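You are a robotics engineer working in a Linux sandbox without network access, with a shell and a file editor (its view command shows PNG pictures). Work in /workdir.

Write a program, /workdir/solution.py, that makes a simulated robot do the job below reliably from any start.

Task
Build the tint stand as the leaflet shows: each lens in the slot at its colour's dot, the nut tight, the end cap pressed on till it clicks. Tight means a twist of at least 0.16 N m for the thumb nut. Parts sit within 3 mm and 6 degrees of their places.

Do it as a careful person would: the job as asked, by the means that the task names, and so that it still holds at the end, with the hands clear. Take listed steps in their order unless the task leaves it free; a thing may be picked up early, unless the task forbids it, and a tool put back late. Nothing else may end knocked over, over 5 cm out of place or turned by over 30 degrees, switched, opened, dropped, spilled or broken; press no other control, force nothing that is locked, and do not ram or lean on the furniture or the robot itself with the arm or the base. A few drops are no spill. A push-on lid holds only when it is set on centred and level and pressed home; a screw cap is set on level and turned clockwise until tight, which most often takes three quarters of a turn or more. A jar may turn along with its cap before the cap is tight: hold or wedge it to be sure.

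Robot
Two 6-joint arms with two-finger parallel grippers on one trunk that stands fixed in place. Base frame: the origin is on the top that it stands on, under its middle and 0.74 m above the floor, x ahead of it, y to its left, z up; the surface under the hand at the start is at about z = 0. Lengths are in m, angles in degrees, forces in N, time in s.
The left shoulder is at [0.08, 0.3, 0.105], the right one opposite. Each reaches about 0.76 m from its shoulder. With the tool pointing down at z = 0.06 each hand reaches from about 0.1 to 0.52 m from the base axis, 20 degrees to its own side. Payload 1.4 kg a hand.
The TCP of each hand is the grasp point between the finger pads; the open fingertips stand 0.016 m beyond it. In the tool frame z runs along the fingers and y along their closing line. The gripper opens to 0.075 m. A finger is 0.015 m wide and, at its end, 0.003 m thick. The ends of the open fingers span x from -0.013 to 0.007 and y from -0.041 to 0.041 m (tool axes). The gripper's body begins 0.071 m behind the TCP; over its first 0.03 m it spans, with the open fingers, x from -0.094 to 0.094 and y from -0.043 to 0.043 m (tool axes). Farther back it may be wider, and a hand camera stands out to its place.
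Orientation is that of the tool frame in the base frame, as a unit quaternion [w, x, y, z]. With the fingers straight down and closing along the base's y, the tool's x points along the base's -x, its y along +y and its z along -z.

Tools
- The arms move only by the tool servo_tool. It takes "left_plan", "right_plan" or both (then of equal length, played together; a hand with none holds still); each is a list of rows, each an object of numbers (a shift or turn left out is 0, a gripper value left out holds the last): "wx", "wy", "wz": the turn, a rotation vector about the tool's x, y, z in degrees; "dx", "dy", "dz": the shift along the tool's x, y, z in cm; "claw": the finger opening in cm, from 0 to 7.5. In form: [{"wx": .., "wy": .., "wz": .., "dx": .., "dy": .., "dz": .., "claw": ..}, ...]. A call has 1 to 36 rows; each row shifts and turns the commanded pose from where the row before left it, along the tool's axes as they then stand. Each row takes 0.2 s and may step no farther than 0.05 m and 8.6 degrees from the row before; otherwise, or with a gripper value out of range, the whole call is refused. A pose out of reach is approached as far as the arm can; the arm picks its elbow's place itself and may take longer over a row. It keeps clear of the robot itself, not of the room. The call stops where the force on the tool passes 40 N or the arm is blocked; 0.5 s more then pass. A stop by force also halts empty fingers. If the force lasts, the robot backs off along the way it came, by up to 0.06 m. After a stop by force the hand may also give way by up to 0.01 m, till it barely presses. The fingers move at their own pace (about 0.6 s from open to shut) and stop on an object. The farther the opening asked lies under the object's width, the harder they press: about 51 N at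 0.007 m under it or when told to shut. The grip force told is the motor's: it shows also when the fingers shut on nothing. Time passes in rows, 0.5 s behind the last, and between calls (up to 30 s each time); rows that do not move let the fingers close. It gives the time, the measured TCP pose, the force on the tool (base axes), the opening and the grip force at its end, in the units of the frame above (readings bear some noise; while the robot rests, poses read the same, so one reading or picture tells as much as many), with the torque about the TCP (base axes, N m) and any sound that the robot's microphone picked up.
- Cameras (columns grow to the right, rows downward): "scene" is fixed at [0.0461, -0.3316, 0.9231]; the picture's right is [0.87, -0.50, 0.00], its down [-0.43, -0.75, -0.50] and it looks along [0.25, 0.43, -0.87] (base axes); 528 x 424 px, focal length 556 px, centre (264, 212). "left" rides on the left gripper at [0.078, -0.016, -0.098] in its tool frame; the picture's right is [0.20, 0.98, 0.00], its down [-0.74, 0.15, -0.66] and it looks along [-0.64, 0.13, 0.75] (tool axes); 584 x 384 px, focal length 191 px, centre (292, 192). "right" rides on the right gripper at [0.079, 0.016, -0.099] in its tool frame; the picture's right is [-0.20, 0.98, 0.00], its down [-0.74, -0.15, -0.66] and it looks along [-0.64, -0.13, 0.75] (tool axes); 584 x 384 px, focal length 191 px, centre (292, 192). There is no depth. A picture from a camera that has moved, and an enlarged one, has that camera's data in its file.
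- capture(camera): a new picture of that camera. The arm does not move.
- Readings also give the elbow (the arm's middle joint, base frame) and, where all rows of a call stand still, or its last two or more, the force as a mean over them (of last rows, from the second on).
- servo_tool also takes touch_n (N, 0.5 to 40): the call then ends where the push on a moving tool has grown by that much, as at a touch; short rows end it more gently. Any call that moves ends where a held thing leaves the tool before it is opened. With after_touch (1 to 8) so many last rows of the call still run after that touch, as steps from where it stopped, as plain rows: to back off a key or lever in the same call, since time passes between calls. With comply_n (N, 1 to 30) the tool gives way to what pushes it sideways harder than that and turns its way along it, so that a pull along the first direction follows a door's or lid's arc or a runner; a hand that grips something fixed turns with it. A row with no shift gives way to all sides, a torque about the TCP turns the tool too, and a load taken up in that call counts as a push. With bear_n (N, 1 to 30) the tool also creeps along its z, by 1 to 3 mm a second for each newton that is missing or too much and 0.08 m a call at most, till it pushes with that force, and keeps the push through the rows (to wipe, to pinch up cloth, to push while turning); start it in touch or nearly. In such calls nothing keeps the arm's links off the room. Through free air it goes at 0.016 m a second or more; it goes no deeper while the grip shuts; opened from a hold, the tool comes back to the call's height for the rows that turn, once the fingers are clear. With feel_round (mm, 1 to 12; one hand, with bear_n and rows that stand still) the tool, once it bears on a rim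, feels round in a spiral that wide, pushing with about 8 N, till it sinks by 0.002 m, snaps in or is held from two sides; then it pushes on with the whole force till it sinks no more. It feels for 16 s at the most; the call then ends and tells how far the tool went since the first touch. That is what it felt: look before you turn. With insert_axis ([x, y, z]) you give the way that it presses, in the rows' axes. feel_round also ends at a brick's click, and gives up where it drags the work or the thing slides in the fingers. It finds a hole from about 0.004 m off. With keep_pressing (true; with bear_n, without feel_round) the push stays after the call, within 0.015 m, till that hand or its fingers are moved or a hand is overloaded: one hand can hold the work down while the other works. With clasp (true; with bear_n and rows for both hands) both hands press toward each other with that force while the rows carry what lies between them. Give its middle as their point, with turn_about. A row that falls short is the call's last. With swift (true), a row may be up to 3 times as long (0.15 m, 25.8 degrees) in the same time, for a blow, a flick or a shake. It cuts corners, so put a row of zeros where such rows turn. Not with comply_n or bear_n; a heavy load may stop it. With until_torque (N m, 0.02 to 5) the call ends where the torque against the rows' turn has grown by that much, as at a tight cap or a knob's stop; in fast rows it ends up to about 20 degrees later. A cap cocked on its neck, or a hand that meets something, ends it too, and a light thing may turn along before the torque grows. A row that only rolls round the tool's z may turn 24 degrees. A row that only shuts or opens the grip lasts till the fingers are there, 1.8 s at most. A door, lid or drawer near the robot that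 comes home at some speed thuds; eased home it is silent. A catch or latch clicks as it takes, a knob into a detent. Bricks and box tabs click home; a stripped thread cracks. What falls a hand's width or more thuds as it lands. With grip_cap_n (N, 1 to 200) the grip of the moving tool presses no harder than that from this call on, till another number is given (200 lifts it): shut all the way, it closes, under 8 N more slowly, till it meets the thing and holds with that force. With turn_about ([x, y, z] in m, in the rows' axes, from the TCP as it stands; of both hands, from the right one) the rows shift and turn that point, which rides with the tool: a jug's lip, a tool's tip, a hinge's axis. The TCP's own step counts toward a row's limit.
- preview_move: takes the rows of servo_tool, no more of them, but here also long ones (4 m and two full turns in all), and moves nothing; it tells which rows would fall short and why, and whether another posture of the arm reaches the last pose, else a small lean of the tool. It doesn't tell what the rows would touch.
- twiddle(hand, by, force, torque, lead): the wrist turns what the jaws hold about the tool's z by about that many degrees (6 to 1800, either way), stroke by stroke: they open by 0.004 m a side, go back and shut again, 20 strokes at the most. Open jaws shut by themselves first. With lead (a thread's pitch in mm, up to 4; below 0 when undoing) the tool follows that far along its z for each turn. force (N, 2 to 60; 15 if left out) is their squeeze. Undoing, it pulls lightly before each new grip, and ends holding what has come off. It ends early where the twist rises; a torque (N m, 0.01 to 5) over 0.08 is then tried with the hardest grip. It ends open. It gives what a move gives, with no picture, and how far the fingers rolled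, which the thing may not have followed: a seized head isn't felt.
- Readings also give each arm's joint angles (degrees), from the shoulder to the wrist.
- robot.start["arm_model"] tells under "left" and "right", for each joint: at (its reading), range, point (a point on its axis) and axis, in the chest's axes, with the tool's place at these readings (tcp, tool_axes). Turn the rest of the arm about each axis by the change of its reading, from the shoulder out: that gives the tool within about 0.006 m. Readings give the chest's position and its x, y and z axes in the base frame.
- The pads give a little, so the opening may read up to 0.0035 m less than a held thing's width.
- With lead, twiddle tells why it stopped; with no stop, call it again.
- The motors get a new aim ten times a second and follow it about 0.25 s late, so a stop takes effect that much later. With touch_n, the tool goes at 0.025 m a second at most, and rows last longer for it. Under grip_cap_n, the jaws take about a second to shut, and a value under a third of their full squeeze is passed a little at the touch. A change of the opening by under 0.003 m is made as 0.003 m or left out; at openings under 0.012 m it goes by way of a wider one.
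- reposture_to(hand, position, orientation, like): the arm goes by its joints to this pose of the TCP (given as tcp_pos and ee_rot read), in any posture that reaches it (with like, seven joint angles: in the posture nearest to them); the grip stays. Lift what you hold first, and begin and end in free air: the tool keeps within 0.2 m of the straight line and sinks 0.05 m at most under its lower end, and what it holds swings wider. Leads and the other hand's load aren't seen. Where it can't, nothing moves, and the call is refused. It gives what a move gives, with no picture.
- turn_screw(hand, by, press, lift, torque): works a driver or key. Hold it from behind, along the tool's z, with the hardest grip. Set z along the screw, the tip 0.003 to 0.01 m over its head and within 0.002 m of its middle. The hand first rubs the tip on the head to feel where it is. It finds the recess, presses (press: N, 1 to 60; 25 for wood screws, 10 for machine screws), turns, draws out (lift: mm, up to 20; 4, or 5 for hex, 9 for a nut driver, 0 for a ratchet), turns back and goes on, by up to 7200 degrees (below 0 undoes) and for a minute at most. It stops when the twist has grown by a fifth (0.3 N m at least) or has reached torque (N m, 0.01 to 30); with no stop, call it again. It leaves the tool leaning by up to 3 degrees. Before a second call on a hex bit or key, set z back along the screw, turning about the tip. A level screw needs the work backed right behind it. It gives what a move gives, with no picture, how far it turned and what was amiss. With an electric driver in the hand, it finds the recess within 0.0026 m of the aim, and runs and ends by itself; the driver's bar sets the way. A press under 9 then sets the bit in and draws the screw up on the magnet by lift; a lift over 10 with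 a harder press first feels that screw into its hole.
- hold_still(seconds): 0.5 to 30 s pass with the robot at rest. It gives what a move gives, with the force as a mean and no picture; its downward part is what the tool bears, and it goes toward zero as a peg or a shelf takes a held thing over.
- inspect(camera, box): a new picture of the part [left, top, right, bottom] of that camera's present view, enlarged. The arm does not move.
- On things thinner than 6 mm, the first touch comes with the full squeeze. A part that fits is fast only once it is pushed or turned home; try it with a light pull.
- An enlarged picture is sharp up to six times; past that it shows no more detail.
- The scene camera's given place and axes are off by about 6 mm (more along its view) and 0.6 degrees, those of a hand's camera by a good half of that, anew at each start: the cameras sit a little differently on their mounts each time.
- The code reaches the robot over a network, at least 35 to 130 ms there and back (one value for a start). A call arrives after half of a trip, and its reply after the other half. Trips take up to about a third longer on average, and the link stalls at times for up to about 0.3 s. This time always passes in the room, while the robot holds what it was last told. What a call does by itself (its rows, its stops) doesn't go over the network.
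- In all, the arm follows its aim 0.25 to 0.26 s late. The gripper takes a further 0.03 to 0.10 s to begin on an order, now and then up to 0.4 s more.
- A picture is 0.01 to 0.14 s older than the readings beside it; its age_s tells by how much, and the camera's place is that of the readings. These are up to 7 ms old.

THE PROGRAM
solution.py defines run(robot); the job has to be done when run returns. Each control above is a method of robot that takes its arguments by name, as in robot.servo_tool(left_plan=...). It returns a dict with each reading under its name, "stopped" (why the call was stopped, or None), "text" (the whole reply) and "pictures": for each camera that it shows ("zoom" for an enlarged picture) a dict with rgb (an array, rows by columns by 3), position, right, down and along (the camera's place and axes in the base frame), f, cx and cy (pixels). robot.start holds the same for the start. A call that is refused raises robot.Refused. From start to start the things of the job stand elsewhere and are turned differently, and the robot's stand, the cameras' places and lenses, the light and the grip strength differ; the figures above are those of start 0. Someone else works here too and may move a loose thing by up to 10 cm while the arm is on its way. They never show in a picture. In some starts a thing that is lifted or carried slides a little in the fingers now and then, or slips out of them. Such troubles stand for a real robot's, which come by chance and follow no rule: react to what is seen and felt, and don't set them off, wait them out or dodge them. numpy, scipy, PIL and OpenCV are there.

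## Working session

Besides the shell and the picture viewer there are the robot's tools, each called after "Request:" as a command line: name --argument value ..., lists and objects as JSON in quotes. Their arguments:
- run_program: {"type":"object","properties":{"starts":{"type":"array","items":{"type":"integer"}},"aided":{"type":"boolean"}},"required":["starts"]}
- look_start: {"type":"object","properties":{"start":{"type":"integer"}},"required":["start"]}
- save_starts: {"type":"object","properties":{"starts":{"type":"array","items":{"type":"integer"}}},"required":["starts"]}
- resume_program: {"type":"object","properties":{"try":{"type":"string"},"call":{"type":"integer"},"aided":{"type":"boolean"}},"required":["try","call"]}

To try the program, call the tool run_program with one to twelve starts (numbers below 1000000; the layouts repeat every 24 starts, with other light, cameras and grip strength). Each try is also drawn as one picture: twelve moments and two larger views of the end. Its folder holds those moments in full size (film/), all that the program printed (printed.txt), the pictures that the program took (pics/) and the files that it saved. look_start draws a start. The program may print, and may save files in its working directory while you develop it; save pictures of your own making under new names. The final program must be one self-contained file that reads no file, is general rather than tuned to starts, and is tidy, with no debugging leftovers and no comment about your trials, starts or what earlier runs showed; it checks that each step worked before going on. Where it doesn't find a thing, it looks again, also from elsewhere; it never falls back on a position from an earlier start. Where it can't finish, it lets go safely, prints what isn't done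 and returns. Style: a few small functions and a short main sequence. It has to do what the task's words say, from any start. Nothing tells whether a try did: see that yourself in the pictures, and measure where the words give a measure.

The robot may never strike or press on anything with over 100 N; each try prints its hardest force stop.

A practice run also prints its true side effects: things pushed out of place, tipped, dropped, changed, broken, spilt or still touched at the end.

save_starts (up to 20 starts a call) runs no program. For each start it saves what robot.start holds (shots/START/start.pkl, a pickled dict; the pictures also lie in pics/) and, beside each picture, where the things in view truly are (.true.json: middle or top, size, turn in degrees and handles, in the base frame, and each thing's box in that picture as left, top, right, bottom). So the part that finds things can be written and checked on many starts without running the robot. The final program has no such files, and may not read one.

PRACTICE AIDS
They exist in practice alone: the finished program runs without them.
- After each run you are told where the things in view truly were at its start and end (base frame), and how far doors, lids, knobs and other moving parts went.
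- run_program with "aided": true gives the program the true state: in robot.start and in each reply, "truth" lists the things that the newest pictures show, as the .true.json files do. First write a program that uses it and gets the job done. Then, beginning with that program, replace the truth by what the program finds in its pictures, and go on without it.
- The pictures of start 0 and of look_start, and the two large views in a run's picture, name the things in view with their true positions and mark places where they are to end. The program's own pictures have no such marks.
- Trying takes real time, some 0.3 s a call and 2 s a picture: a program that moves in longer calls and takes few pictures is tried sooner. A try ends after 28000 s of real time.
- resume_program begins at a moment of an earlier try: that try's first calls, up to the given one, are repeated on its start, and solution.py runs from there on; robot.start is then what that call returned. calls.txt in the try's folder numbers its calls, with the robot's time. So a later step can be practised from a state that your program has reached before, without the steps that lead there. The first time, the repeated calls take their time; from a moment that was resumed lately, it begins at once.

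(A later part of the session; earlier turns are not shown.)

```bash
cd /workdir && ls . src dev runs && cat src/a_base.py
```

```text
.:
dev
mont.py
pics
runs
shots
solution.py
src
start0

dev:
__pycache__
bench.py
build.py
cal1.pkl
cal1.py
cal2.py
collect.py
dims.py
exp.py
exp2.py
gen1.py
kin.py
meas.py
meas2.py
meas3.py
mot.py
poses1.pkl
refine.py
sv.py
t1.py
t2.py
tint.py
truth12.py
vis.py

runs:
002_start1
003_start1
004_start0
005_start0
006_start9
007_start11
008_start11
009_start11
010_start11
011_start0
011_start2
011_start8
011_start9
012_start11
013_start1
014_start11
015_start11
016_start11
017_start11
018_start11
019_start11
020_start11
021_start11
022_start11
023_start11
024_start11
024_start3
025_start11
025_start3
026_start11
027_start11
028_start11
029_start11
030_start11
031_start0
031_start1
031_start10
031_start11
031_start2
031_start3
031_start4
031_start5
031_start6
031_start7
031_start8
031_start9

src:
a_base.py
b_arm.py
c_move.py
d_see.py
e_find.py
"""Builds the tint stand as its leaflet shows.

The hand cameras find the parts by fitting their edges. One Kalman filter holds the poses of
all things together with the errors of both arms, so every picture also calibrates the arms.
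"""
import cv2
import numpy as np
from numpy.linalg import inv, norm
from scipy.optimize import linear_sum_assignment
from scipy.spatial import ConvexHull
from scipy.spatial.transform import Rotation

MM, DEG = 0.001, np.pi / 180


class Trouble(Exception):
    """A step did not work out."""


# ---------------------------------------------------------------- poses (4 x 4, also stacked)

def shift(x=0.0, y=0.0, z=0.0):
    offset = np.stack(np.broadcast_arrays(x, y, z), -1)
    pose = np.tile(np.eye(4), offset.shape[:-1] + (1, 1))
    pose[..., :3, 3] = offset
    return pose


def turn(axis, degrees):
    i, j = {"x": (1, 2), "y": (2, 0), "z": (0, 1)}[axis]
    angle = np.radians(degrees)
    pose = np.tile(np.eye(4), angle.shape + (1, 1))
    pose[..., i, i] = pose[..., j, j] = np.cos(angle)
    pose[..., j, i], pose[..., i, j] = np.sin(angle), -np.sin(angle)
    return pose


def twist(v):
    """The pose of a shift and a rotation vector."""
    v = np.array(v, float)
    pose = shift(v[..., 0], v[..., 1], v[..., 2])
    turns = Rotation.from_rotvec(v[..., 3:].reshape(-1, 3)).as_matrix()
    pose[..., :3, :3] = turns.reshape(v.shape[:-1] + (3, 3))
    return pose


def untwist(pose):
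    turns = Rotation.from_matrix(pose[..., :3, :3].reshape(-1, 3, 3)).as_rotvec()
    return np.concatenate([origin(pose), turns.reshape(pose.shape[:-2] + (3,))], -1)


def origin(pose):
    return pose[..., :3, 3]


def rotate(pose, vectors):
    return vectors @ pose[..., :3, :3].swapaxes(-1, -2)


def apply(pose, points):
    return rotate(pose, points) + origin(pose)[..., None, :]


def unit(v):
    return v / (norm(v, axis=-1, keepdims=True) + 1e-12)


def spread(across, up, tilt, yaw):
    """Standard deviations of a pose, from millimetres and degrees."""
    return np.array([across * MM, across * MM, up * MM, tilt * DEG, tilt * DEG, yaw * DEG])


HERE, FLIP = np.eye(4), turn("y", 180)


# ---------------------------------------------------------------- shapes

def circle(radius, x=0.0, y=0.0):
    angle = np.arange(48) * 7.5 * DEG
    return np.c_[x + radius * np.cos(angle), y + radius * np.sin(angle)]


def oblong(x0, x1, y0, y1):
    return np.array([(x0, y0), (x1, y0), (x1, y1), (x0, y1)])


def flatted(radius, flat):
    """A D section, its flat toward x."""
    angle = np.linspace(1, -1, 33) * (np.pi - np.arccos(flat / radius))
    return radius * np.c_[-np.cos(angle), np.sin(angle)]


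def level(section, z):
    return np.c_[section, np.full(len(section), z)]


def trace(corners, closed=True):
    """Edge points along a polyline, as rows of place and direction."""
    corners = np.array(corners, float)
    corners = np.r_[corners, corners[:1]] if closed else corners
    steps = np.diff(corners, axis=0)
    ends = np.r_[0, np.cumsum(norm(steps, axis=1))]
    count = int(np.clip(ends[-1] / (2 * MM), 2, 56))
    along = (np.arange(count) + 0.5) * ends[-1] / count
    i = np.searchsorted(ends, along) - 1
    return np.c_[corners[i] + unit(steps[i]) * (along - ends[i])[:, None], unit(steps[i])]


def moved(pose, edges):
    return np.concatenate([apply(pose, edges[:, :3]), rotate(pose, edges[:, 3:])], -1)


class Solid:
    """The convex hull of some corners."""

    def __init__(self, corners):
        self.corners = np.array(corners)
        self.planes = np.unique(ConvexHull(self.corners).equations.round(7), axis=0)
        self.middle = self.corners.mean(0, keepdims=True)
        self.radius = norm(self.corners - self.middle, axis=1).max()

    def heights(self, points):
        return points @ self.planes[:, :3].T + self.planes[:, 3]

    def gap(self, other, poses):
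        """A lower bound of the distance to another solid at these poses in this one's frame."""
        theirs = self.heights(apply(poses, other.corners)).min(-2).max(-1)
        mine = other.heights(apply(inv(poses), self.corners)).min(-2).max(-1)
        return np.maximum(theirs, mine)

    def hides(self, points, eye, grown):
        start, end = self.heights(points) - grown, self.heights(eye) - grown
        cross = start / (start - end + 1e-12)
        enter = np.where(start > end, cross, 0).max(1)
        leave = np.where(start > end, 1, cross).min(1)
        return (np.maximum(enter, 0) < leave) & (end.max() > 0)


class Prism(Solid):
    """A section drawn out along the z of a pose."""

    def __init__(self, section, low, high, pose=HERE):
        self.section, self.ends, self.pose = section, (low, high), pose
        coarse = section[::3] if len(section) == 48 else section
        super().__init__(apply(pose, np.r_[level(coarse, low), level(coarse, high)]))
        self.rims = [moved(pose, trace(level(section, z))) for z in self.ends]

    def sides(self, eye):
        """The two edges that bound its outline as seen from the eye."""
        eye = apply(inv(self.pose), eye)[0, :2] @ [1, 1j]
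        bearing = np.angle((self.section @ [1, 1j] - eye) / -eye)
        return [moved(self.pose, trace([[*self.section[i], z] for z in self.ends], False))
                for i in (bearing.argmin(), bearing.argmax())]


def block(x0, x1, y0, y1, z0, z1):
    return Prism(oblong(x0, x1, y0, y1), z0, z1)


def rod(radius, low, high):
    return Prism(circle(radius), low, high)


def ring(radius, z, x=0.0):
    return trace(level(circle(radius, x), z))


class Shape:
    """Solids and the edges drawn on them; round parts also say where and how wide to grip."""

    def __init__(self, solids, marks=(), grip=0.0, width=0.0, mass=0.0):
        self.solids, self.marks = solids, list(marks)
        self.grip, self.width, self.mass = grip, width, mass
        self.corners = np.vstack([solid.corners for solid in solids])
        self.radius = norm(self.corners[:, :2], axis=1).max()
        self.height = max(points[:, 2].max() for points in [self.corners, *marks])

    def edges(self, eye):
        prisms = [solid for solid in self.solids if isinstance(solid, Prism)]
        return np.vstack(self.marks + [e for p in prisms for e in p.rims + p.sides(eye)])


PLATE, SLOT_DEPTH, SHOULDER, STUD_TOP, LENS_MIDDLE = 0.014, 0.008, 0.168, 0.199, 0.0295
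DOTS = {"large tier": ["red", "orange", "yellow", "green", "teal", "blue", "purple", "pink"],
        "small tier": ["grey", "brown", "grey", "brown"]}
SLOT_RADIUS, DOT_BEYOND = {"large tier": 0.06005, "small tier": 0.03105}, 0.00955
RACK_PLACES = [shift(x, y, PLATE - SLOT_DEPTH) for y in (-0.024, 0.024) for x in (-0.058, 0, 0.058)]


def spokes(kind):
    return turn("z", np.linspace(0, 360, len(DOTS[kind]), endpoint=False))


def tier_shape(kind, radius, mass):
    slot = SLOT_RADIUS[kind]
    marks = np.r_[ring(0.00535, PLATE, slot + DOT_BEYOND),
                  trace(level(oblong(slot - 0.0023, slot + 0.0023, -0.0093, 0.0093), PLATE))]
    hole = trace(level(flatted(0.0063, 0.00355), 0.0299))
    return Shape([rod(radius, 0, PLATE), rod(0.0138, PLATE, 0.0299)],
                 [hole, *moved(spokes(kind), marks)], 0.019, 0.0276, mass)


def stand_shape(shaft):
    return Shape([rod(0.060, 0, 0.0117), Prism(shaft, PLATE, SHOULDER), rod(0.004, SHOULDER + 2 * MM, 0.1973)],
                 [ring(0.0583, PLATE), ring(0.003, STUD_TOP)], 0.14, 0.011, 1.3)


def leaflet_shape():
    face = [(0, 0.211, 0.003), (0, -0.211, 0.003), (0.124, -0.211, 0.268), (0.124, 0.211, 0.268)]
    return Shape([Solid(face + [(0.2, 0.211, 0), (0.2, -0.211, 0)])],
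                 [trace([face[i - 1], face[i]], False)[::2] for i in range(4)])


SHAPES = {
    "stand": stand_shape(circle(0.006)),
    "large tier": tier_shape("large tier", 0.078, 0.2),
    "small tier": tier_shape("small tier", 0.048, 0.08),
    "collar": Shape([rod(0.020, 0.0005, 0.0135)], [ring(0.0066, 0.0137)], 0.005, 0.040),
    "spacer": Shape([rod(0.011, 0.0003, 0.0277)], [ring(0.0066, 0.0278)], 0.012, 0.022),
    "drum": Shape([rod(0.019, 0.0005, 0.0255)], [ring(0.0066, 0.0257)], 0.010, 0.038),
    "nut": Shape([rod(0.0142, 0.003, 0.016), rod(0.008, 0, 0.003)], [ring(0.005, 0.016)], 0.0055, 0.029),
    "cap": Shape([rod(0.0085, 0, 0.0125)], [ring(0.0056, 0.016)], 0.0055, 0.017),
    "lens": Shape([Prism(circle(0.021), -0.002, 0.002, shift(z=LENS_MIDDLE) @ turn("x", 90)),
                   block(-0.009, 0.009, -0.002, 0.002, 0, 0.0105)], [], 0.029, 0.004),
    "rack": Shape([block(-0.083, 0.083, -0.0385, 0.0385, 0, PLATE)]),
    "leaflet": leaflet_shape(),
}
```

```bash
cd /workdir && cat src/b_arm.py src/c_move.py
```

```text
# ---------------------------------------------------------------- the arms' build

SIDES = {"left": 1, "right": -1}
LOWEST, HIGHEST = np.array([-148, -88, 20, -88, -88, -118]), np.array([148, 118, 175, 88, 88, 118])
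WRIST_TO_TOOL = FLIP @ shift(0.044, 0, 0.1662)
MOUNTS = {1: twist([0.0788, -0.016, -0.0995, -0.5995, -0.4883, 1.3038]),
          -1: twist([0.0788, 0.016, -0.0995, -0.5152, -0.6327, 1.6902])}
FINGER_PROFILE = [(0.0145, -0.004, 0.003), (-0.0135, -0.027, 0.008), (-0.038, -0.052, 0.018), (-0.056, -0.094, 0.024)]
LINKS = [block(-0.04, 0.04, -0.05, 0.05, 0.05, 0.3), block(-0.04, 0.28, -0.045, 0.045, -0.02, 0.1),
         block(-0.04, 0.04, -0.04, 0.04, -0.11, 0.04)]
HAND = [block(-0.096, 0.012, -0.044, 0.044, -0.085, -0.071), block(-0.093, -0.012, -0.032, 0.032, -0.2, -0.085),
        block(-0.012, 0.066, -0.025, 0.025, -0.135, -0.108)]
CAMERA_BODY = block(-0.014, 0.014, -0.014, 0.014, -0.03, 0.002)
TABLE, MAST = block(-0.1, 0.9, -0.9, 0.9, -0.05, 0), rod(0.06, 0, 0.8)
FOOT = [block(-0.04, 0.04, -0.1, 0.1, -0.105, -0.095), rod(0.055, -0.105, 0.05)]


def finger_solids(sign):
    cuts = [level(oblong(back, 0.0065, 0, sign * thick), z) for z, back, thick in FINGER_PROFILE]
    carriage = block(-0.094, 0.008, -sign * 0.038, sign * 0.024, -0.071, -0.06)
    return [Solid(np.r_[a, b]) for a, b in zip(cuts, cuts[1:])] + [carriage]


FINGERS = {sign: finger_solids(sign) for sign in (1, -1)}


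def fingers_shape(width):
    """The outline of the open fingertips as their own hand's camera sees it."""
    marks = []
    for sign in (1, -1):
        outer = [(0.0065, sign * (width / 2 + thick), z) for z, _, thick in FINGER_PROFILE[:3]]
        inner = [(back, sign * width / 2, z) for z, back, _ in FINGER_PROFILE[:2]]
        marks += [trace(outer, False), trace([(0.0065, sign * width / 2, 0.0145)] + inner, False)]
    return Shape([Solid(np.vstack(marks)[:, :3] - [0.01, 0, 0.002])], marks)


def arm_base(side):
    return shift(0.06, 0.3 * side, 0.105)


def forward(side, q):
    """The frames of upper arm, forearm, wrist and tool at these joint angles."""
    q = np.moveaxis(q, -1, 0)
    upper = arm_base(side) @ turn("z", q[0]) @ shift(0.02) @ turn("y", q[1])
    fore = upper @ shift(z=0.264) @ turn("y", q[2] - 90)
    wrist = fore @ shift(0.245, 0, 0.06) @ turn("y", q[3] - 90)
    return upper, fore, wrist, wrist @ shift(z=-0.074) @ turn("x", q[4]) @ turn("z", q[5]) @ WRIST_TO_TOOL


def inverse(side, tool):
    wrist = inv(arm_base(side)) @ tool @ inv(WRIST_TO_TOOL)
    x, y, z = np.moveaxis(origin(wrist), -1, 0)
    pan = np.arctan2(y, x)
    m = turn("z", -pan / DEG) @ wrist
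    pitch = np.arctan2(m[..., 0, 2], m[..., 2, 2])
    out, up = np.hypot(x, y) - 0.02 + 0.074 * np.sin(pitch), z + 0.074 * np.cos(pitch)
    a, b = 0.264, np.hypot(0.245, 0.06)
    bend = np.arccos(np.clip((out ** 2 + up ** 2 - a * a - b * b) / (2 * a * b), -1, 1))
    shoulder = np.arctan2(out, up) - np.arctan2(b * np.sin(bend), a + b * np.cos(bend))
    elbow = bend + np.arctan2(0.06, 0.245)
    return np.stack([pan, shoulder, elbow, pitch + np.pi - shoulder - elbow, np.arcsin(np.clip(-m[..., 1, 2], -1, 1)),
                     np.arctan2(m[..., 1, 0], m[..., 1, 1])], -1) / DEG


def leeway(q):
    """Degrees left to the nearest joint limit."""
    return np.minimum(q - LOWEST, HIGHEST - q).min(-1)


def weight_torques(side, q, load):
    """What the links and a load put on the three pitch joints, in N m."""
    upper, fore, wrist, tool = forward(side, q)
    pivots = [origin(frame) for frame in (upper, fore, wrist)]
    masses = [(1.4, (pivots[0] + pivots[1]) / 2, 0), (1.0, (pivots[1] + pivots[2]) / 2, 1), (0.45, pivots[2], 2),
              (0.4, origin(wrist @ shift(z=-0.074)), 2), (0.7, origin(tool @ shift(-0.04, 0, -0.085)), 2), (load, origin(tool), 2)]
    torques = np.zeros(np.shape(q))
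    for j, pivot in enumerate(pivots):
        moment = sum(np.cross(place - pivot, [0, 0, -9.81 * mass]) for mass, place, link in masses if link >= j)
        torques[..., j + 1] = (moment * upper[..., :3, 1]).sum(-1)
    return torques


# ---------------------------------------------------------------- what is believed

class Belief:
    """A Gaussian over the arms' errors and the things' poses."""

    def __init__(self):
        self.mean, self.cov = np.zeros(0), np.zeros((0, 0))

    def grow(self, sigma, mean=0.0):
        start = len(self.mean)
        self.mean = np.r_[self.mean, np.broadcast_to(mean, len(sigma))]
        self.cov = np.pad(self.cov, (0, len(sigma)))
        self.loosen(slice(start, None), sigma)
        return slice(start, len(self.mean))

    def loosen(self, slot, sigma, keep=1.0):
        self.mean[slot] *= keep
        self.cov[slot] *= keep
        self.cov[:, slot] *= keep
        self.cov[slot, slot] += np.diag(np.square(sigma))

    @staticmethod
    def linearise(pose_of, x):
        """A pose that depends on the state, and the derivative of its twist."""
        pose = pose_of(x)
        return pose, untwist(inv(pose) @ pose_of(x + 1e-6 * np.eye(len(x)))).T / 1e-6

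    def put(self, thing, parent, place, sigma):
        """Sets a thing at a place in its parent's frame; the place may depend on the state."""
        change = np.eye(len(self.mean))
        if callable(place):
            place, change[thing.slot] = self.linearise(place, self.mean)
        else:
            change[thing.slot] = 0
        self.cov = change @ self.cov @ change.T
        self.mean[thing.slot] = 0
        self.loosen(thing.slot, sigma)
        thing.parent, thing.place = parent, place

    def hand_over(self, thing, parent, sigma):
        """Leaves a thing where it is, but it moves with another parent from now on."""
        self.put(thing, parent, lambda x: inv(parent.pose(x)) @ thing.pose(x), sigma)


class Thing:
    """A part; place is None while it has not been found."""

    def __init__(self, belief, kind):
        self.belief, self.kind, self.shape = belief, kind, SHAPES.get(kind)
        self.slot = belief.grow(np.zeros(6))
        self.parent = self.place = self.colour = None

    def pose(self, x=None):
        x = self.belief.mean if x is None else x
        own = self.place @ twist(x[..., self.slot])
        return own if self.parent is None else self.parent.pose(x) @ own

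    def root(self):
        """The arm that carries it, or the thing on the table that it belongs to."""
        return self.parent.root() if isinstance(self.parent, Thing) else self.parent or self

    def solids(self, x=None):
        pose = self.pose(x)
        return [(solid, pose) for solid in self.shape.solids]

    def __str__(self):
        return f"{self.colour} {self.kind}" if self.colour else self.kind


# ---------------------------------------------------------------- one arm

STICTION = np.array([0.05, 0.12, 0.15, 0.3, 0.3, 0.35])
WOBBLE = spread(0.9, 0.9, 0.22, 0.22)


class Arm:
    """Moves one arm by its joint readings q, and knows where those truly put it."""

    def __init__(self, robot, belief, name):
        self.robot, self.belief, self.name, self.side = robot, belief, name, SIDES[name]
        self.offsets = belief.grow([1.2, 1.2, 1.6, 1.6, 1.3, 1.3])
        self.sag = belief.grow([0, 0.03, 0.1, 0.2, 0, 0], [0, 0.03, 0.38, 0.72, 0, 0])
        self.seating = belief.grow(spread(3, 0.7, 0.02, 0))
        self.mount = belief.grow(spread(3.5, 3.5, 0.35, 0.35))
        self.wobble = belief.grow(WOBBLE)
        self.held, self.q = None, None
        self.read(robot.start)
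        self.sent, self.aim = forward(self.side, self.q)[-1], self.q
        self.bias, self.heading = np.zeros(6), np.zeros(6)

    def read(self, reply):
        w, x, y, z = reply[self.name + "_ee_rot"]
        tool = twist([*reply[self.name + "_tcp_pos"], *Rotation.from_quat([x, y, z, w]).as_rotvec()])
        q = inverse(self.side, tool)
        if self.q is not None:
            keep = np.exp(-norm(q - self.q) / 50)
            self.belief.loosen(self.wobble, WOBBLE * np.sqrt(1 - keep ** 2), keep)
        self.q, self.width, self.reply = q, reply[self.name + "_grip_width"], reply

    def joint_error(self, q, x):
        load = self.held.shape.mass if self.held else 0
        return x[..., self.offsets] + x[..., self.sag] * weight_torques(self.side, q, load)

    def frames(self, q, x=None):
        x = self.belief.mean if x is None else x
        seating = twist(x[..., self.seating])
        *links, tool = [seating @ frame for frame in forward(self.side, q + self.joint_error(q, x))]
        return *links, tool @ twist(x[..., self.wobble])

    def pose(self, x=None):
        return self.frames(self.q, x)[-1]

    def camera(self, x=None):
        x = self.belief.mean if x is None else x
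        return self.pose(x) @ MOUNTS[self.side] @ twist(x[..., self.mount])

    def reading(self, tool):
        """The joint readings at which the tool truly has this pose."""
        x = self.belief.mean
        true = inverse(self.side, inv(twist(x[self.seating])) @ tool @ inv(twist(x[self.wobble])))
        return true - self.joint_error(true - self.joint_error(true, x), x)

    def solids(self, q, width, x=None):
        *links, tool = self.frames(q, x)
        fingers = [(solid, tool @ shift(y=sign * width / 2)) for sign in FINGERS for solid in FINGERS[sign]]
        return [*zip(LINKS, links), *fingers, *[(solid, tool) for solid in HAND], (CAMERA_BODY, tool @ MOUNTS[self.side])]

    def picture(self, box=None):
        if box is None:
            return Picture(self, self.robot.capture(camera=self.name)["pictures"][self.name])
        return Picture(self, self.robot.inspect(camera=self.name, box=[float(v) for v in box])["pictures"]["zoom"])
```

```bash
cd /workdir && cat src/d_see.py src/e_find.py
```

```text
# ---------------------------------------------------------------- pictures

FRAME, FOCAL = np.array([584, 384]), 190.8
FIT_FLOOR = np.diag(spread(0.15, 0.15, 0.12, 0.12) ** 2)


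def sample(image, pixels):
    flat = pixels.reshape(-1, 2).astype(np.float32)
    padded = np.pad(flat, ((0, 1024 - len(flat) % 1024), (0, 0))).reshape(-1, 1024, 2)
    values = cv2.remap(image, padded, None, cv2.INTER_LINEAR, borderMode=cv2.BORDER_REPLICATE)
    return values.reshape(-1, image.shape[2])[:len(flat)].reshape(pixels.shape[:-1] + (-1,))


def zoom_box(points, margin):
    """The part of a hand camera's view that holds these points (camera frame), or None."""
    points = points[points[:, 2] > 0.02]
    pixels = points[:, :2] / points[:, 2:] * FOCAL + FRAME / 2
    if not ((pixels > 0) & (pixels < FRAME)).all(1).any():
        return None
    room = margin * FOCAL / points[:, 2:]
    low, high = np.maximum((pixels - room).min(0), 0), np.minimum((pixels + room).max(0), FRAME)
    half = FRAME / 2 * np.clip(((high - low) / FRAME).max(), 1 / 6, 0.99)
    middle = np.clip((low + high) / 2, half + 0.1, FRAME - half - 0.1)
    return np.r_[middle - half, middle + half]


class Picture:
    """A hand camera's picture; it is valid until that arm moves."""

    def __init__(self, arm, data):
        self.arm, self.f, self.centre = arm, data["f"], np.array([data["cx"], data["cy"]]) - 0.5
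        self.rgb, self.size = data["rgb"], np.array(data["rgb"].shape[1::-1])
        self.smooth = cv2.GaussianBlur(self.rgb.astype(np.float32), (0, 0), 0.9)
        self.tones = np.log(self.smooth + 12)
        dy, dx = np.gradient(self.smooth, axis=(0, 1))
        power = (dx * dx + dy * dy).sum(2)
        noise = max(9 * np.median(power), 3)
        self.grain = np.dstack([(dx * dx - dy * dy).sum(2), 2 * (dx * dy).sum(2)]) / (power + noise)[..., None]

    def pixels(self, points):
        return points[..., :2] / np.maximum(points[..., 2:], 0.01) * self.f + self.centre

    def rays(self, pixels):
        return np.c_[(pixels - self.centre) / self.f, np.ones(len(pixels))]

    def inside(self, pixels):
        return ((pixels > 3) & (pixels < self.size - 4)).all(-1)

    def project(self, edges):
        """Pixels and normals of edge points given in the camera's frame."""
        pixels = self.pixels(edges[..., :3])
        along = unit(self.pixels(edges[..., :3] + 1e-5 * edges[..., 3:]) - pixels)
        return pixels, along[..., ::-1] * [1, -1]

    def support(self, edges, blur):
        """How well each edge point agrees with the picture's edges, from -1 to 1."""
        pixels, n = self.project(edges)
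        grain = sample(cv2.GaussianBlur(self.grain, (0, 0), blur), pixels) * max(1, 0.55 * blur)
        agreement = grain[..., 0] * (n[..., 0] ** 2 - n[..., 1] ** 2) + grain[..., 1] * 2 * n[..., 0] * n[..., 1]
        return np.tanh(1.5 * agreement) * self.inside(pixels)

    def nearest_edges(self, pixels, normals, reach):
        """The distance along each normal to the likeliest edge, and how clear that edge is."""
        steps = np.arange(-int(2 * reach) - 3, int(2 * reach) + 4) / 2
        line = pixels[:, None] + steps[:, None] * normals[:, None]
        profile = sum(sample(self.smooth, line + k * normals[:, None, ::-1] * [1, -1]) for k in (-1.5, 0, 1.5)) / 3
        slope, steps = norm(profile[:, 2:] - profile[:, :-2], axis=2), steps[2:-2]
        before, peak, after = slope[:, :-2], slope[:, 1:-1], slope[:, 2:]
        grain = sample(self.grain, line[:, 2:-2])
        nx, ny = normals.T[..., None]
        clear = np.maximum(grain[..., 0] * (nx * nx - ny * ny) + grain[..., 1] * 2 * nx * ny, 0)
        clear *= (peak >= before) & (peak > after)
        best = (np.arange(len(pixels)), (clear * peak ** 0.25 * np.exp(-(steps / reach) ** 2)).argmax(1))
        nudge = 0.25 * (before - after)[best] / np.minimum((before - 2 * peak + after)[best], -1e-6)
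        return steps[best[1]] + np.clip(nudge, -0.3, 0.3), clear[best]

    def tone(self, points):
        """The median log colour at these points of the world."""
        return np.median(sample(self.tones, self.pixels(apply(inv(self.arm.camera()), points))), axis=-2)


class Scene:
    """The arms, the things and what the pictures tell about them."""

    def __init__(self, robot):
        self.belief, self.random = Belief(), np.random.default_rng(0)
        self.arms = [Arm(robot, self.belief, name) for name in SIDES]
        kinds = ["large tier", "small tier", "rack", "rack", "stand", "leaflet", "collar", "spacer", "spacer", "drum", "nut", "cap"]
        self.things = [Thing(self.belief, kind) for kind in kinds + ["lens"] * 12]
        self.stand = self.all("stand")[0]

    def all(self, *kinds):
        return [thing for thing in self.things if thing.kind in kinds]

    def found(self):
        return [thing for thing in self.things if thing.place is not None]

    def fixtures(self):
        return [(MAST, HERE)] + [(solid, arm_base(side)) for side in SIDES.values() for solid in FOOT]

    def in_sight(self, picture, points, x, own=None):
        """Which points of the world the picture shows."""
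        camera = picture.arm.camera(x)
        seen = picture.inside(picture.pixels(apply(inv(camera), points)))
        covers = [(s, pose, -0.3 * MM if thing is own else 0.6 * MM) for thing in self.found() for s, pose in thing.solids(x)]
        if own is None or own.kind != "fingers":
            covers += [(s, pose, 1.2 * MM) for arm in self.arms for s, pose in arm.solids(arm.q, arm.width, x)]
        for solid, pose, grown in covers + [(s, pose, 0) for s, pose in self.fixtures()]:
            local = apply(inv(pose), np.r_[points[seen], origin(camera)[None]])
            seen[seen] = ~solid.hides(local[:-1], local[-1:], grown)
        return seen

    def visible_edges(self, picture, thing, x):
        pose = thing.pose(x)
        edges = thing.shape.edges(origin(inv(pose) @ picture.arm.camera(x))[None])
        return edges[self.in_sight(picture, apply(pose, edges[:, :3]), x, thing)]

    def search(self, picture, edges, pose, cov):
        """Tries poses drawn from the belief; gives the best one's twist and how fine the search got."""
        edges = edges[::len(edges) // 70 + 1]
        values, vectors = np.linalg.eigh(cov)
        root = vectors * np.sqrt(np.maximum(values, 0))
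        pixels = picture.pixels(apply(pose @ twist(np.r_[np.zeros((1, 6)), root.T]), edges[:, :3]))
        scatter = np.sqrt(np.square(pixels[1:] - pixels[0]).sum((0, 2)).mean())
        blur = min(scatter / 7, norm(pixels[0].std(0)) / 5)
        best, scale = np.zeros((1, 6)), 1.4
        while scatter * scale > 3:
            draws = np.r_[best, np.repeat(best, 1200 // len(best), 0) + scale * self.random.normal(size=(1200, 6))]
            score = picture.support(moved(pose @ twist(draws @ root.T), edges), max(blur, 1)).mean(1)
            best = draws[np.argsort(0.004 * np.square(draws).sum(1) - score)[:8]]
            scale, blur = scale * 0.4, blur * 0.6
        return root @ best[0], np.clip(scatter / 3, 3, 8)

    def fit(self, picture, thing):
        """Fits a thing's edges to a picture: the share that matched (None if too few show), mean and covariance."""
        prior, cov = self.belief.mean, self.belief.cov
        relative = lambda state: inv(picture.arm.camera(state)) @ thing.pose(state)
        edges = self.visible_edges(picture, thing, prior)
        if len(edges) < 12:
            return None, prior, cov
        pose, jac = self.belief.linearise(relative, prior)
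        start, reach = self.search(picture, edges, pose, jac @ cov @ jac.T)
        x = prior + cov @ jac.T @ np.linalg.solve(jac @ cov @ jac.T + 1e-6 * FIT_FLOOR, start)
        for step, reach in enumerate(np.geomspace(reach, 2, 6)):
            pose, jac = self.belief.linearise(relative, x)
            edges = self.visible_edges(picture, thing, x) if step % 3 == 0 else edges
            if len(edges) < 12:
                return None, prior, cov
            info, pull, quality = edge_evidence(picture, edges, pose, reach)
            gain = cov @ jac.T @ inv(np.eye(6) + info @ jac @ cov @ jac.T)
            x = prior + gain @ (pull + info @ jac @ (x - prior))
        cov = cov - gain @ info @ jac @ cov
        return quality, x, (cov + cov.T) / 2

    def observe(self, picture, thing, needed=0.45):
        """Takes a fit over if it is good; None if the thing hardly shows."""
        quality, mean, cov = self.fit(picture, thing)
        if quality is not None and quality > needed:
            self.belief.mean, self.belief.cov = mean, cov
        return quality if quality is None else quality > needed

    def zoom(self, arm, points, margin=0.012):
        box = zoom_box(apply(inv(arm.camera()), points), margin)
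        return None if box is None else arm.picture(box)


def edge_evidence(picture, edges, pose, reach):
    """What the nearest edges say about a twist of the pose, in information form, and the share that matched."""
    pixels, normals = picture.project(moved(pose, edges))
    slopes = ((picture.pixels(apply(pose @ twist(1e-6 * np.eye(6)), edges[:, :3])) - pixels) * normals).sum(2).T / 1e-6
    miss, clear = picture.nearest_edges(pixels, normals, reach)
    coarse = 0.2 * MM * picture.f / np.median(apply(pose, edges[:, :3])[:, 2])
    sigma = np.hypot(reach / 3, coarse)
    weight = clear / (1 + (miss / sigma) ** 2) / sigma ** 2 / 2
    info, pull = (slopes.T * weight) @ slopes, (slopes.T * weight) @ miss
    soften = inv(np.eye(6) + info @ FIT_FLOOR)
    return soften @ info, soften @ pull, np.mean(np.minimum(1.5 * clear, 1) * (abs(miss) < 1.2 + 1.5 * coarse))


# ---------------------------------------------------------------- finding things

TINTS = {"red": (-0.3, -1.6, -1.5), "orange": (-0.1, -0.9, -1.6), "yellow": (0, -0.2, -1.3), "green": (-1.3, -0.6, -1.4),
         "teal": (-1.5, -0.5, -0.5), "blue": (-1.5, -1.1, -0.1), "purple": (-0.7, -1.4, -0.2), "pink": (-0.15, -0.7, -0.3),
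         "brown": (-0.7, -1.3, -1.7), "grey": (-1, -1, -0.9)}
SMALL_TONES = {"collar": (-0.4, -0.85, -1.2), "spacer": (-1.2, -1.2, -1.2), "drum": (0.2, 0, -0.3),
               "nut": (0.1, -0.2, -0.9), "cap": (-1.0, -1.0, -1.0)}
WORK_AREA = np.array([[0.04, -0.66], [0.72, 0.74]])
SEATED = spread(0.25, 0.1, 0.7, 0.7)


def grid(low, high, step):
    return np.mgrid[low[0]:high[0]:step, low[1]:high[1]:step].reshape(2, -1).T


def on_table(picture, pixel, height, yaw=0.0):
    """The pose, by the state, of a thing on the table whose point at this height shows at a pixel."""
    def place(x):
        camera = picture.arm.camera(x)
        ray, eye = rotate(camera, picture.rays(pixel[None]))[..., 0, :], origin(camera)
        spot = eye + ray * (height - eye[..., 2:]) / ray[..., 2:]
        return shift(spot[..., 0], spot[..., 1]) @ turn("z", yaw)
    return place


def open_table(scene, picture):
    """Points of the work area that the picture shows free of known things, and their pixels."""
    points = level(grid(*WORK_AREA, 0.005), PLATE)
    camera = picture.arm.camera()
    points = points[norm(points - origin(camera), axis=1) < 1.6 * camera[2, 3]]
    points = points[scene.in_sight(picture, points + [0, 0, -2 * MM], scene.belief.mean)]
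    return points, picture.pixels(apply(inv(camera), points))


def outline_guesses(scene, picture, kind, points, pixels):
    """The likeliest few places of a large thing, by its outline."""
    shape, yaws, blur = SHAPES[kind], np.arange(0, 180, 10) if kind == "rack" else [0], 2.2
    if kind == "leaflet":
        edges, points, yaws, blur = np.vstack(shape.marks)[::2], grid((0.42, -0.4), (0.72, 0.5), 0.012), np.arange(-36, 37, 4), 4
    elif kind == "stand":
        edges = np.r_[shape.solids[0].rims[1][::2], trace([(0, 0, 0.04), (0, 0, STUD_TOP)], False)[::6]]
    else:
        light = sample(picture.tones, pixels).mean(1)
        edges, points = shape.solids[0].rims[1][::2], points[light > np.median(light) + 0.1]
    poses = (shift(points[:, 0], points[:, 1])[:, None] @ turn("z", yaws)).reshape(-1, 4, 4)
    score = picture.support(moved(inv(picture.arm.camera()) @ poses, edges), blur).mean(1) if len(poses) else np.zeros(1)
    for _ in range(2):
        if score.max() > 0.3:
            best = poses[score.argmax()]
            yield best
            score[norm(origin(poses) - origin(best), axis=1) < 0.06] = 0


def dot_tints(picture, tier):
    """The colours of a tier's dots against its plate; zero where they do not show."""
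    dots = tier.pose() @ spokes(tier.kind) @ shift(SLOT_RADIUS[tier.kind] + DOT_BEYOND, 0, PLATE)
    patch = level(circle(0.002)[::8], 0)
    plate = np.median(picture.tone(apply(dots @ shift(-0.004, 0.014), patch)), axis=0)
    return picture.tone(apply(dots, patch)) - plate


def orient_tier(scene, picture, tier):
    """Tells a tier's like-looking turns apart by its dots' colours and the flat of its hole."""
    turns, seen = spokes(tier.kind), unit(dot_tints(picture, tier))
    wanted = unit(np.array([TINTS[colour] for colour in DOTS[tier.kind]]))
    colours = np.array([np.mean((np.roll(seen, -k, 0) * wanted).sum(1)) for k in range(len(turns))])
    hole = picture.support(moved(inv(picture.arm.camera()) @ tier.pose() @ turns, tier.shape.marks[0]), 1).mean(1)
    best = (10 * colours + hole).argmax()
    note("orient", tier, colours.round(2), hole.round(2))
    scene.belief.put(tier, None, lambda x: tier.pose(x) @ turns[best], np.zeros(6))
    return colours[best] > 0.85


def lens_tints(scene, picture, rack):
    """Adds what a picture shows of the colours of a rack's lenses to their earlier samples."""
    plate = picture.tone(apply(rack.pose(), level(grid((-0.07, -0.008), (0.07, 0.009), 0.008), PLATE)))
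    patch = apply(shift(z=LENS_MIDDLE) @ turn("x", 90), level(grid((-0.012, 0), (0.013, 0.016), 0.004), 0))
    for lens in [thing for thing in scene.things if thing.parent is rack]:
        points = apply(lens.pose(), patch)
        if scene.in_sight(picture, apply(lens.pose(), [[0, 0, 0.051]]), scene.belief.mean, lens).all():
            lens.tints.append(picture.tone(points) - plate)


def fill_rack(scene, picture, rack):
    """Puts six lenses into a newly found rack, if the picture shows them."""
    lenses = [lens for lens in scene.all("lens") if lens.place is None][:6]
    for lens, place in zip(lenses, RACK_PLACES):
        scene.belief.put(lens, rack, place, SEATED)
        lens.tints = []
    lens_tints(scene, picture, rack)
    if sum(norm(lens.tints) > 0.45 for lens in lenses) >= 4:
        return True
    for lens in lenses:
        lens.parent = lens.place = None
    return False


def name_lenses(scene):
    colours = DOTS["large tier"] + DOTS["small tier"]
    seen = unit(np.array([np.sum(lens.tints, 0) for lens in scene.all("lens")]))
    likeness = seen @ unit(np.array([TINTS[colour] for colour in colours])).T
    for lens, k in zip(scene.all("lens"), linear_sum_assignment(-likeness)[1]):
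        lens.colour = colours[k]


def find_large(scene, picture, thing, table):
    """Looks for a tier, a rack, the stand or the leaflet, and checks each guess in an enlarged picture."""
    belief = scene.belief
    for guess in outline_guesses(scene, picture, thing.kind, *table):
        before = belief.mean.copy(), belief.cov.copy()
        pixel = picture.pixels(apply(inv(picture.arm.camera()) @ guess, np.array([[0, 0, PLATE]])))[0]
        yaw = {"large tier": 14, "small tier": 28, "stand": 0}.get(thing.kind, 4)
        sigma = spread(12, 6, 2, yaw) if thing.kind == "leaflet" else spread(4, 0.2, 0.1, yaw)
        belief.put(thing, None, on_table(picture, pixel, PLATE, untwist(guess)[5] / DEG), sigma)
        close = picture if thing.kind == "leaflet" else scene.zoom(picture.arm, apply(thing.pose(), thing.shape.corners))
        check = orient_tier if thing.kind in DOTS else fill_rack if thing.kind == "rack" else lambda *_: True
        if close and scene.observe(close, thing, 0.5) and check(scene, close, thing):
            return True
        belief.mean, belief.cov = before
        thing.place = None
    return False


def blobs(picture, pixels):
    """The middles of the compact spots, among the pixels given, that stand out from the table."""
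    free = np.zeros(picture.rgb.shape[:2], np.uint8)
    free[tuple(pixels.round().astype(int).T[::-1])] = 1
    free = cv2.morphologyEx(free, cv2.MORPH_CLOSE, np.ones((7, 7)))
    ground = np.log(cv2.medianBlur(picture.rgb, 41).astype(np.float32) + 12)
    hue, contrast = ground - ground.mean(2, keepdims=True), picture.tones - ground
    grey = norm(hue - np.median(sample(hue, pixels), axis=0), axis=2) < 0.06
    odd = (contrast.mean(2) < -0.35) | (contrast[..., 0] - contrast[..., 2] > 0.18)
    odd = cv2.morphologyEx(odd.astype(np.uint8), cv2.MORPH_OPEN, np.ones((3, 3)))
    count, labels, _, middles = cv2.connectedComponentsWithStats(odd * free * grey)
    for k in range(1, count):
        spot = (labels == k).astype(np.uint8)
        rim = cv2.dilate(spot, np.ones((7, 7))) > spot
        if 15 < spot.sum() < 900 and odd[rim].mean() < 0.15 and free[rim].mean() > 0.7:
            yield middles[k]


def tone_mismatch(picture, part):
    """How far the colour of a small part's top is from what it should be against the table."""
    pose, shape = part.pose(), part.shape
    top = picture.tone(apply(pose, level(circle(0.78 * shape.radius), shape.height - MM)))
    miss = top - picture.tone(apply(pose, level(circle(shape.radius + 0.02), 0))) - SMALL_TONES[part.kind]
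    note("tone", part, (miss + SMALL_TONES[part.kind]).round(2))
    return norm(miss - 0.6 * miss.mean())


def find_small(scene, picture, pixel):
    """Enlarges a blob and takes it for the small part that fits it best, if one of that kind is missing."""
    belief, trials = scene.belief, []
    missing = {part.kind: part for part in scene.all(*SMALL_TONES) if part.place is None}
    spot = origin(on_table(picture, pixel, 0.012)(belief.mean))
    known = [t for t in scene.found() if t.kind in SMALL_TONES and norm(origin(t.pose()) - spot) < t.shape.radius + 0.012]
    if known or not missing:
        return
    close = scene.zoom(picture.arm, spot[None] + [0, 0, 0.012], 0.045)
    part, before = next(iter(missing.values())), (belief.mean, belief.cov)
    true_kind = part.kind
    for part.kind in SMALL_TONES:
        part.shape, belief.mean, belief.cov = SHAPES[part.kind], before[0].copy(), before[1].copy()
        belief.put(part, None, on_table(picture, pixel, 0.6 * part.shape.height), spread(3, 0.2, 0.1, 0))
        quality, belief.mean, belief.cov = scene.fit(close, part)
        trials.append(((quality or 0) - 0.5 * tone_mismatch(close, part), part.kind))
    part.kind, part.shape, part.place, (belief.mean, belief.cov) = true_kind, SHAPES[true_kind], None, before
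    note("small", spot.round(3), [(t[1], round(float(t[0]), 2)) for t in sorted(trials)[:-4:-1]])
    score, kind = max(trials)
    if score > 0.45 and kind in missing:
        belief.put(missing[kind], None, on_table(picture, pixel, 0.6 * SHAPES[kind].height), spread(3, 0.2, 0.1, 0))
        scene.observe(close, missing[kind])


def scan(scene, arm):
    """Refines the large things in view and looks for all that are missing."""
    picture = arm.picture()
    for thing in scene.all("large tier", "small tier", "rack", "stand"):
        if thing.place is not None and thing.parent is None:
            points = apply(thing.pose(), thing.shape.corners)
            if len(scene.visible_edges(picture, thing, scene.belief.mean)) > 50 and norm(points.mean(0) - origin(arm.camera())) < 0.62:
                close = scene.zoom(arm, points, 0.025)
                if scene.observe(close, thing) and thing.kind == "rack":
                    lens_tints(scene, close, thing)
    table = open_table(scene, picture)
    for thing in scene.all("large tier", "small tier", "leaflet") + scene.all("rack") + [scene.stand]:
        if thing.place is None and len(table[0]) and find_large(scene, picture, thing, table):
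            table = open_table(scene, picture)
    for pixel in blobs(picture, table[1]) if len(table[0]) else []:
        find_small(scene, picture, pixel)


def calibrate_mount(scene, arm):
    """Finds where the camera sits on its hand from the open fingertips."""
    fingers = Thing(scene.belief, "fingers")
    fingers.shape = fingers_shape(arm.width)
    scene.belief.put(fingers, arm, HERE, spread(0.2, 0.2, 0.2, 0.2))
    return scene.observe(arm.picture([146, 120, 438, 312]), fingers)
```

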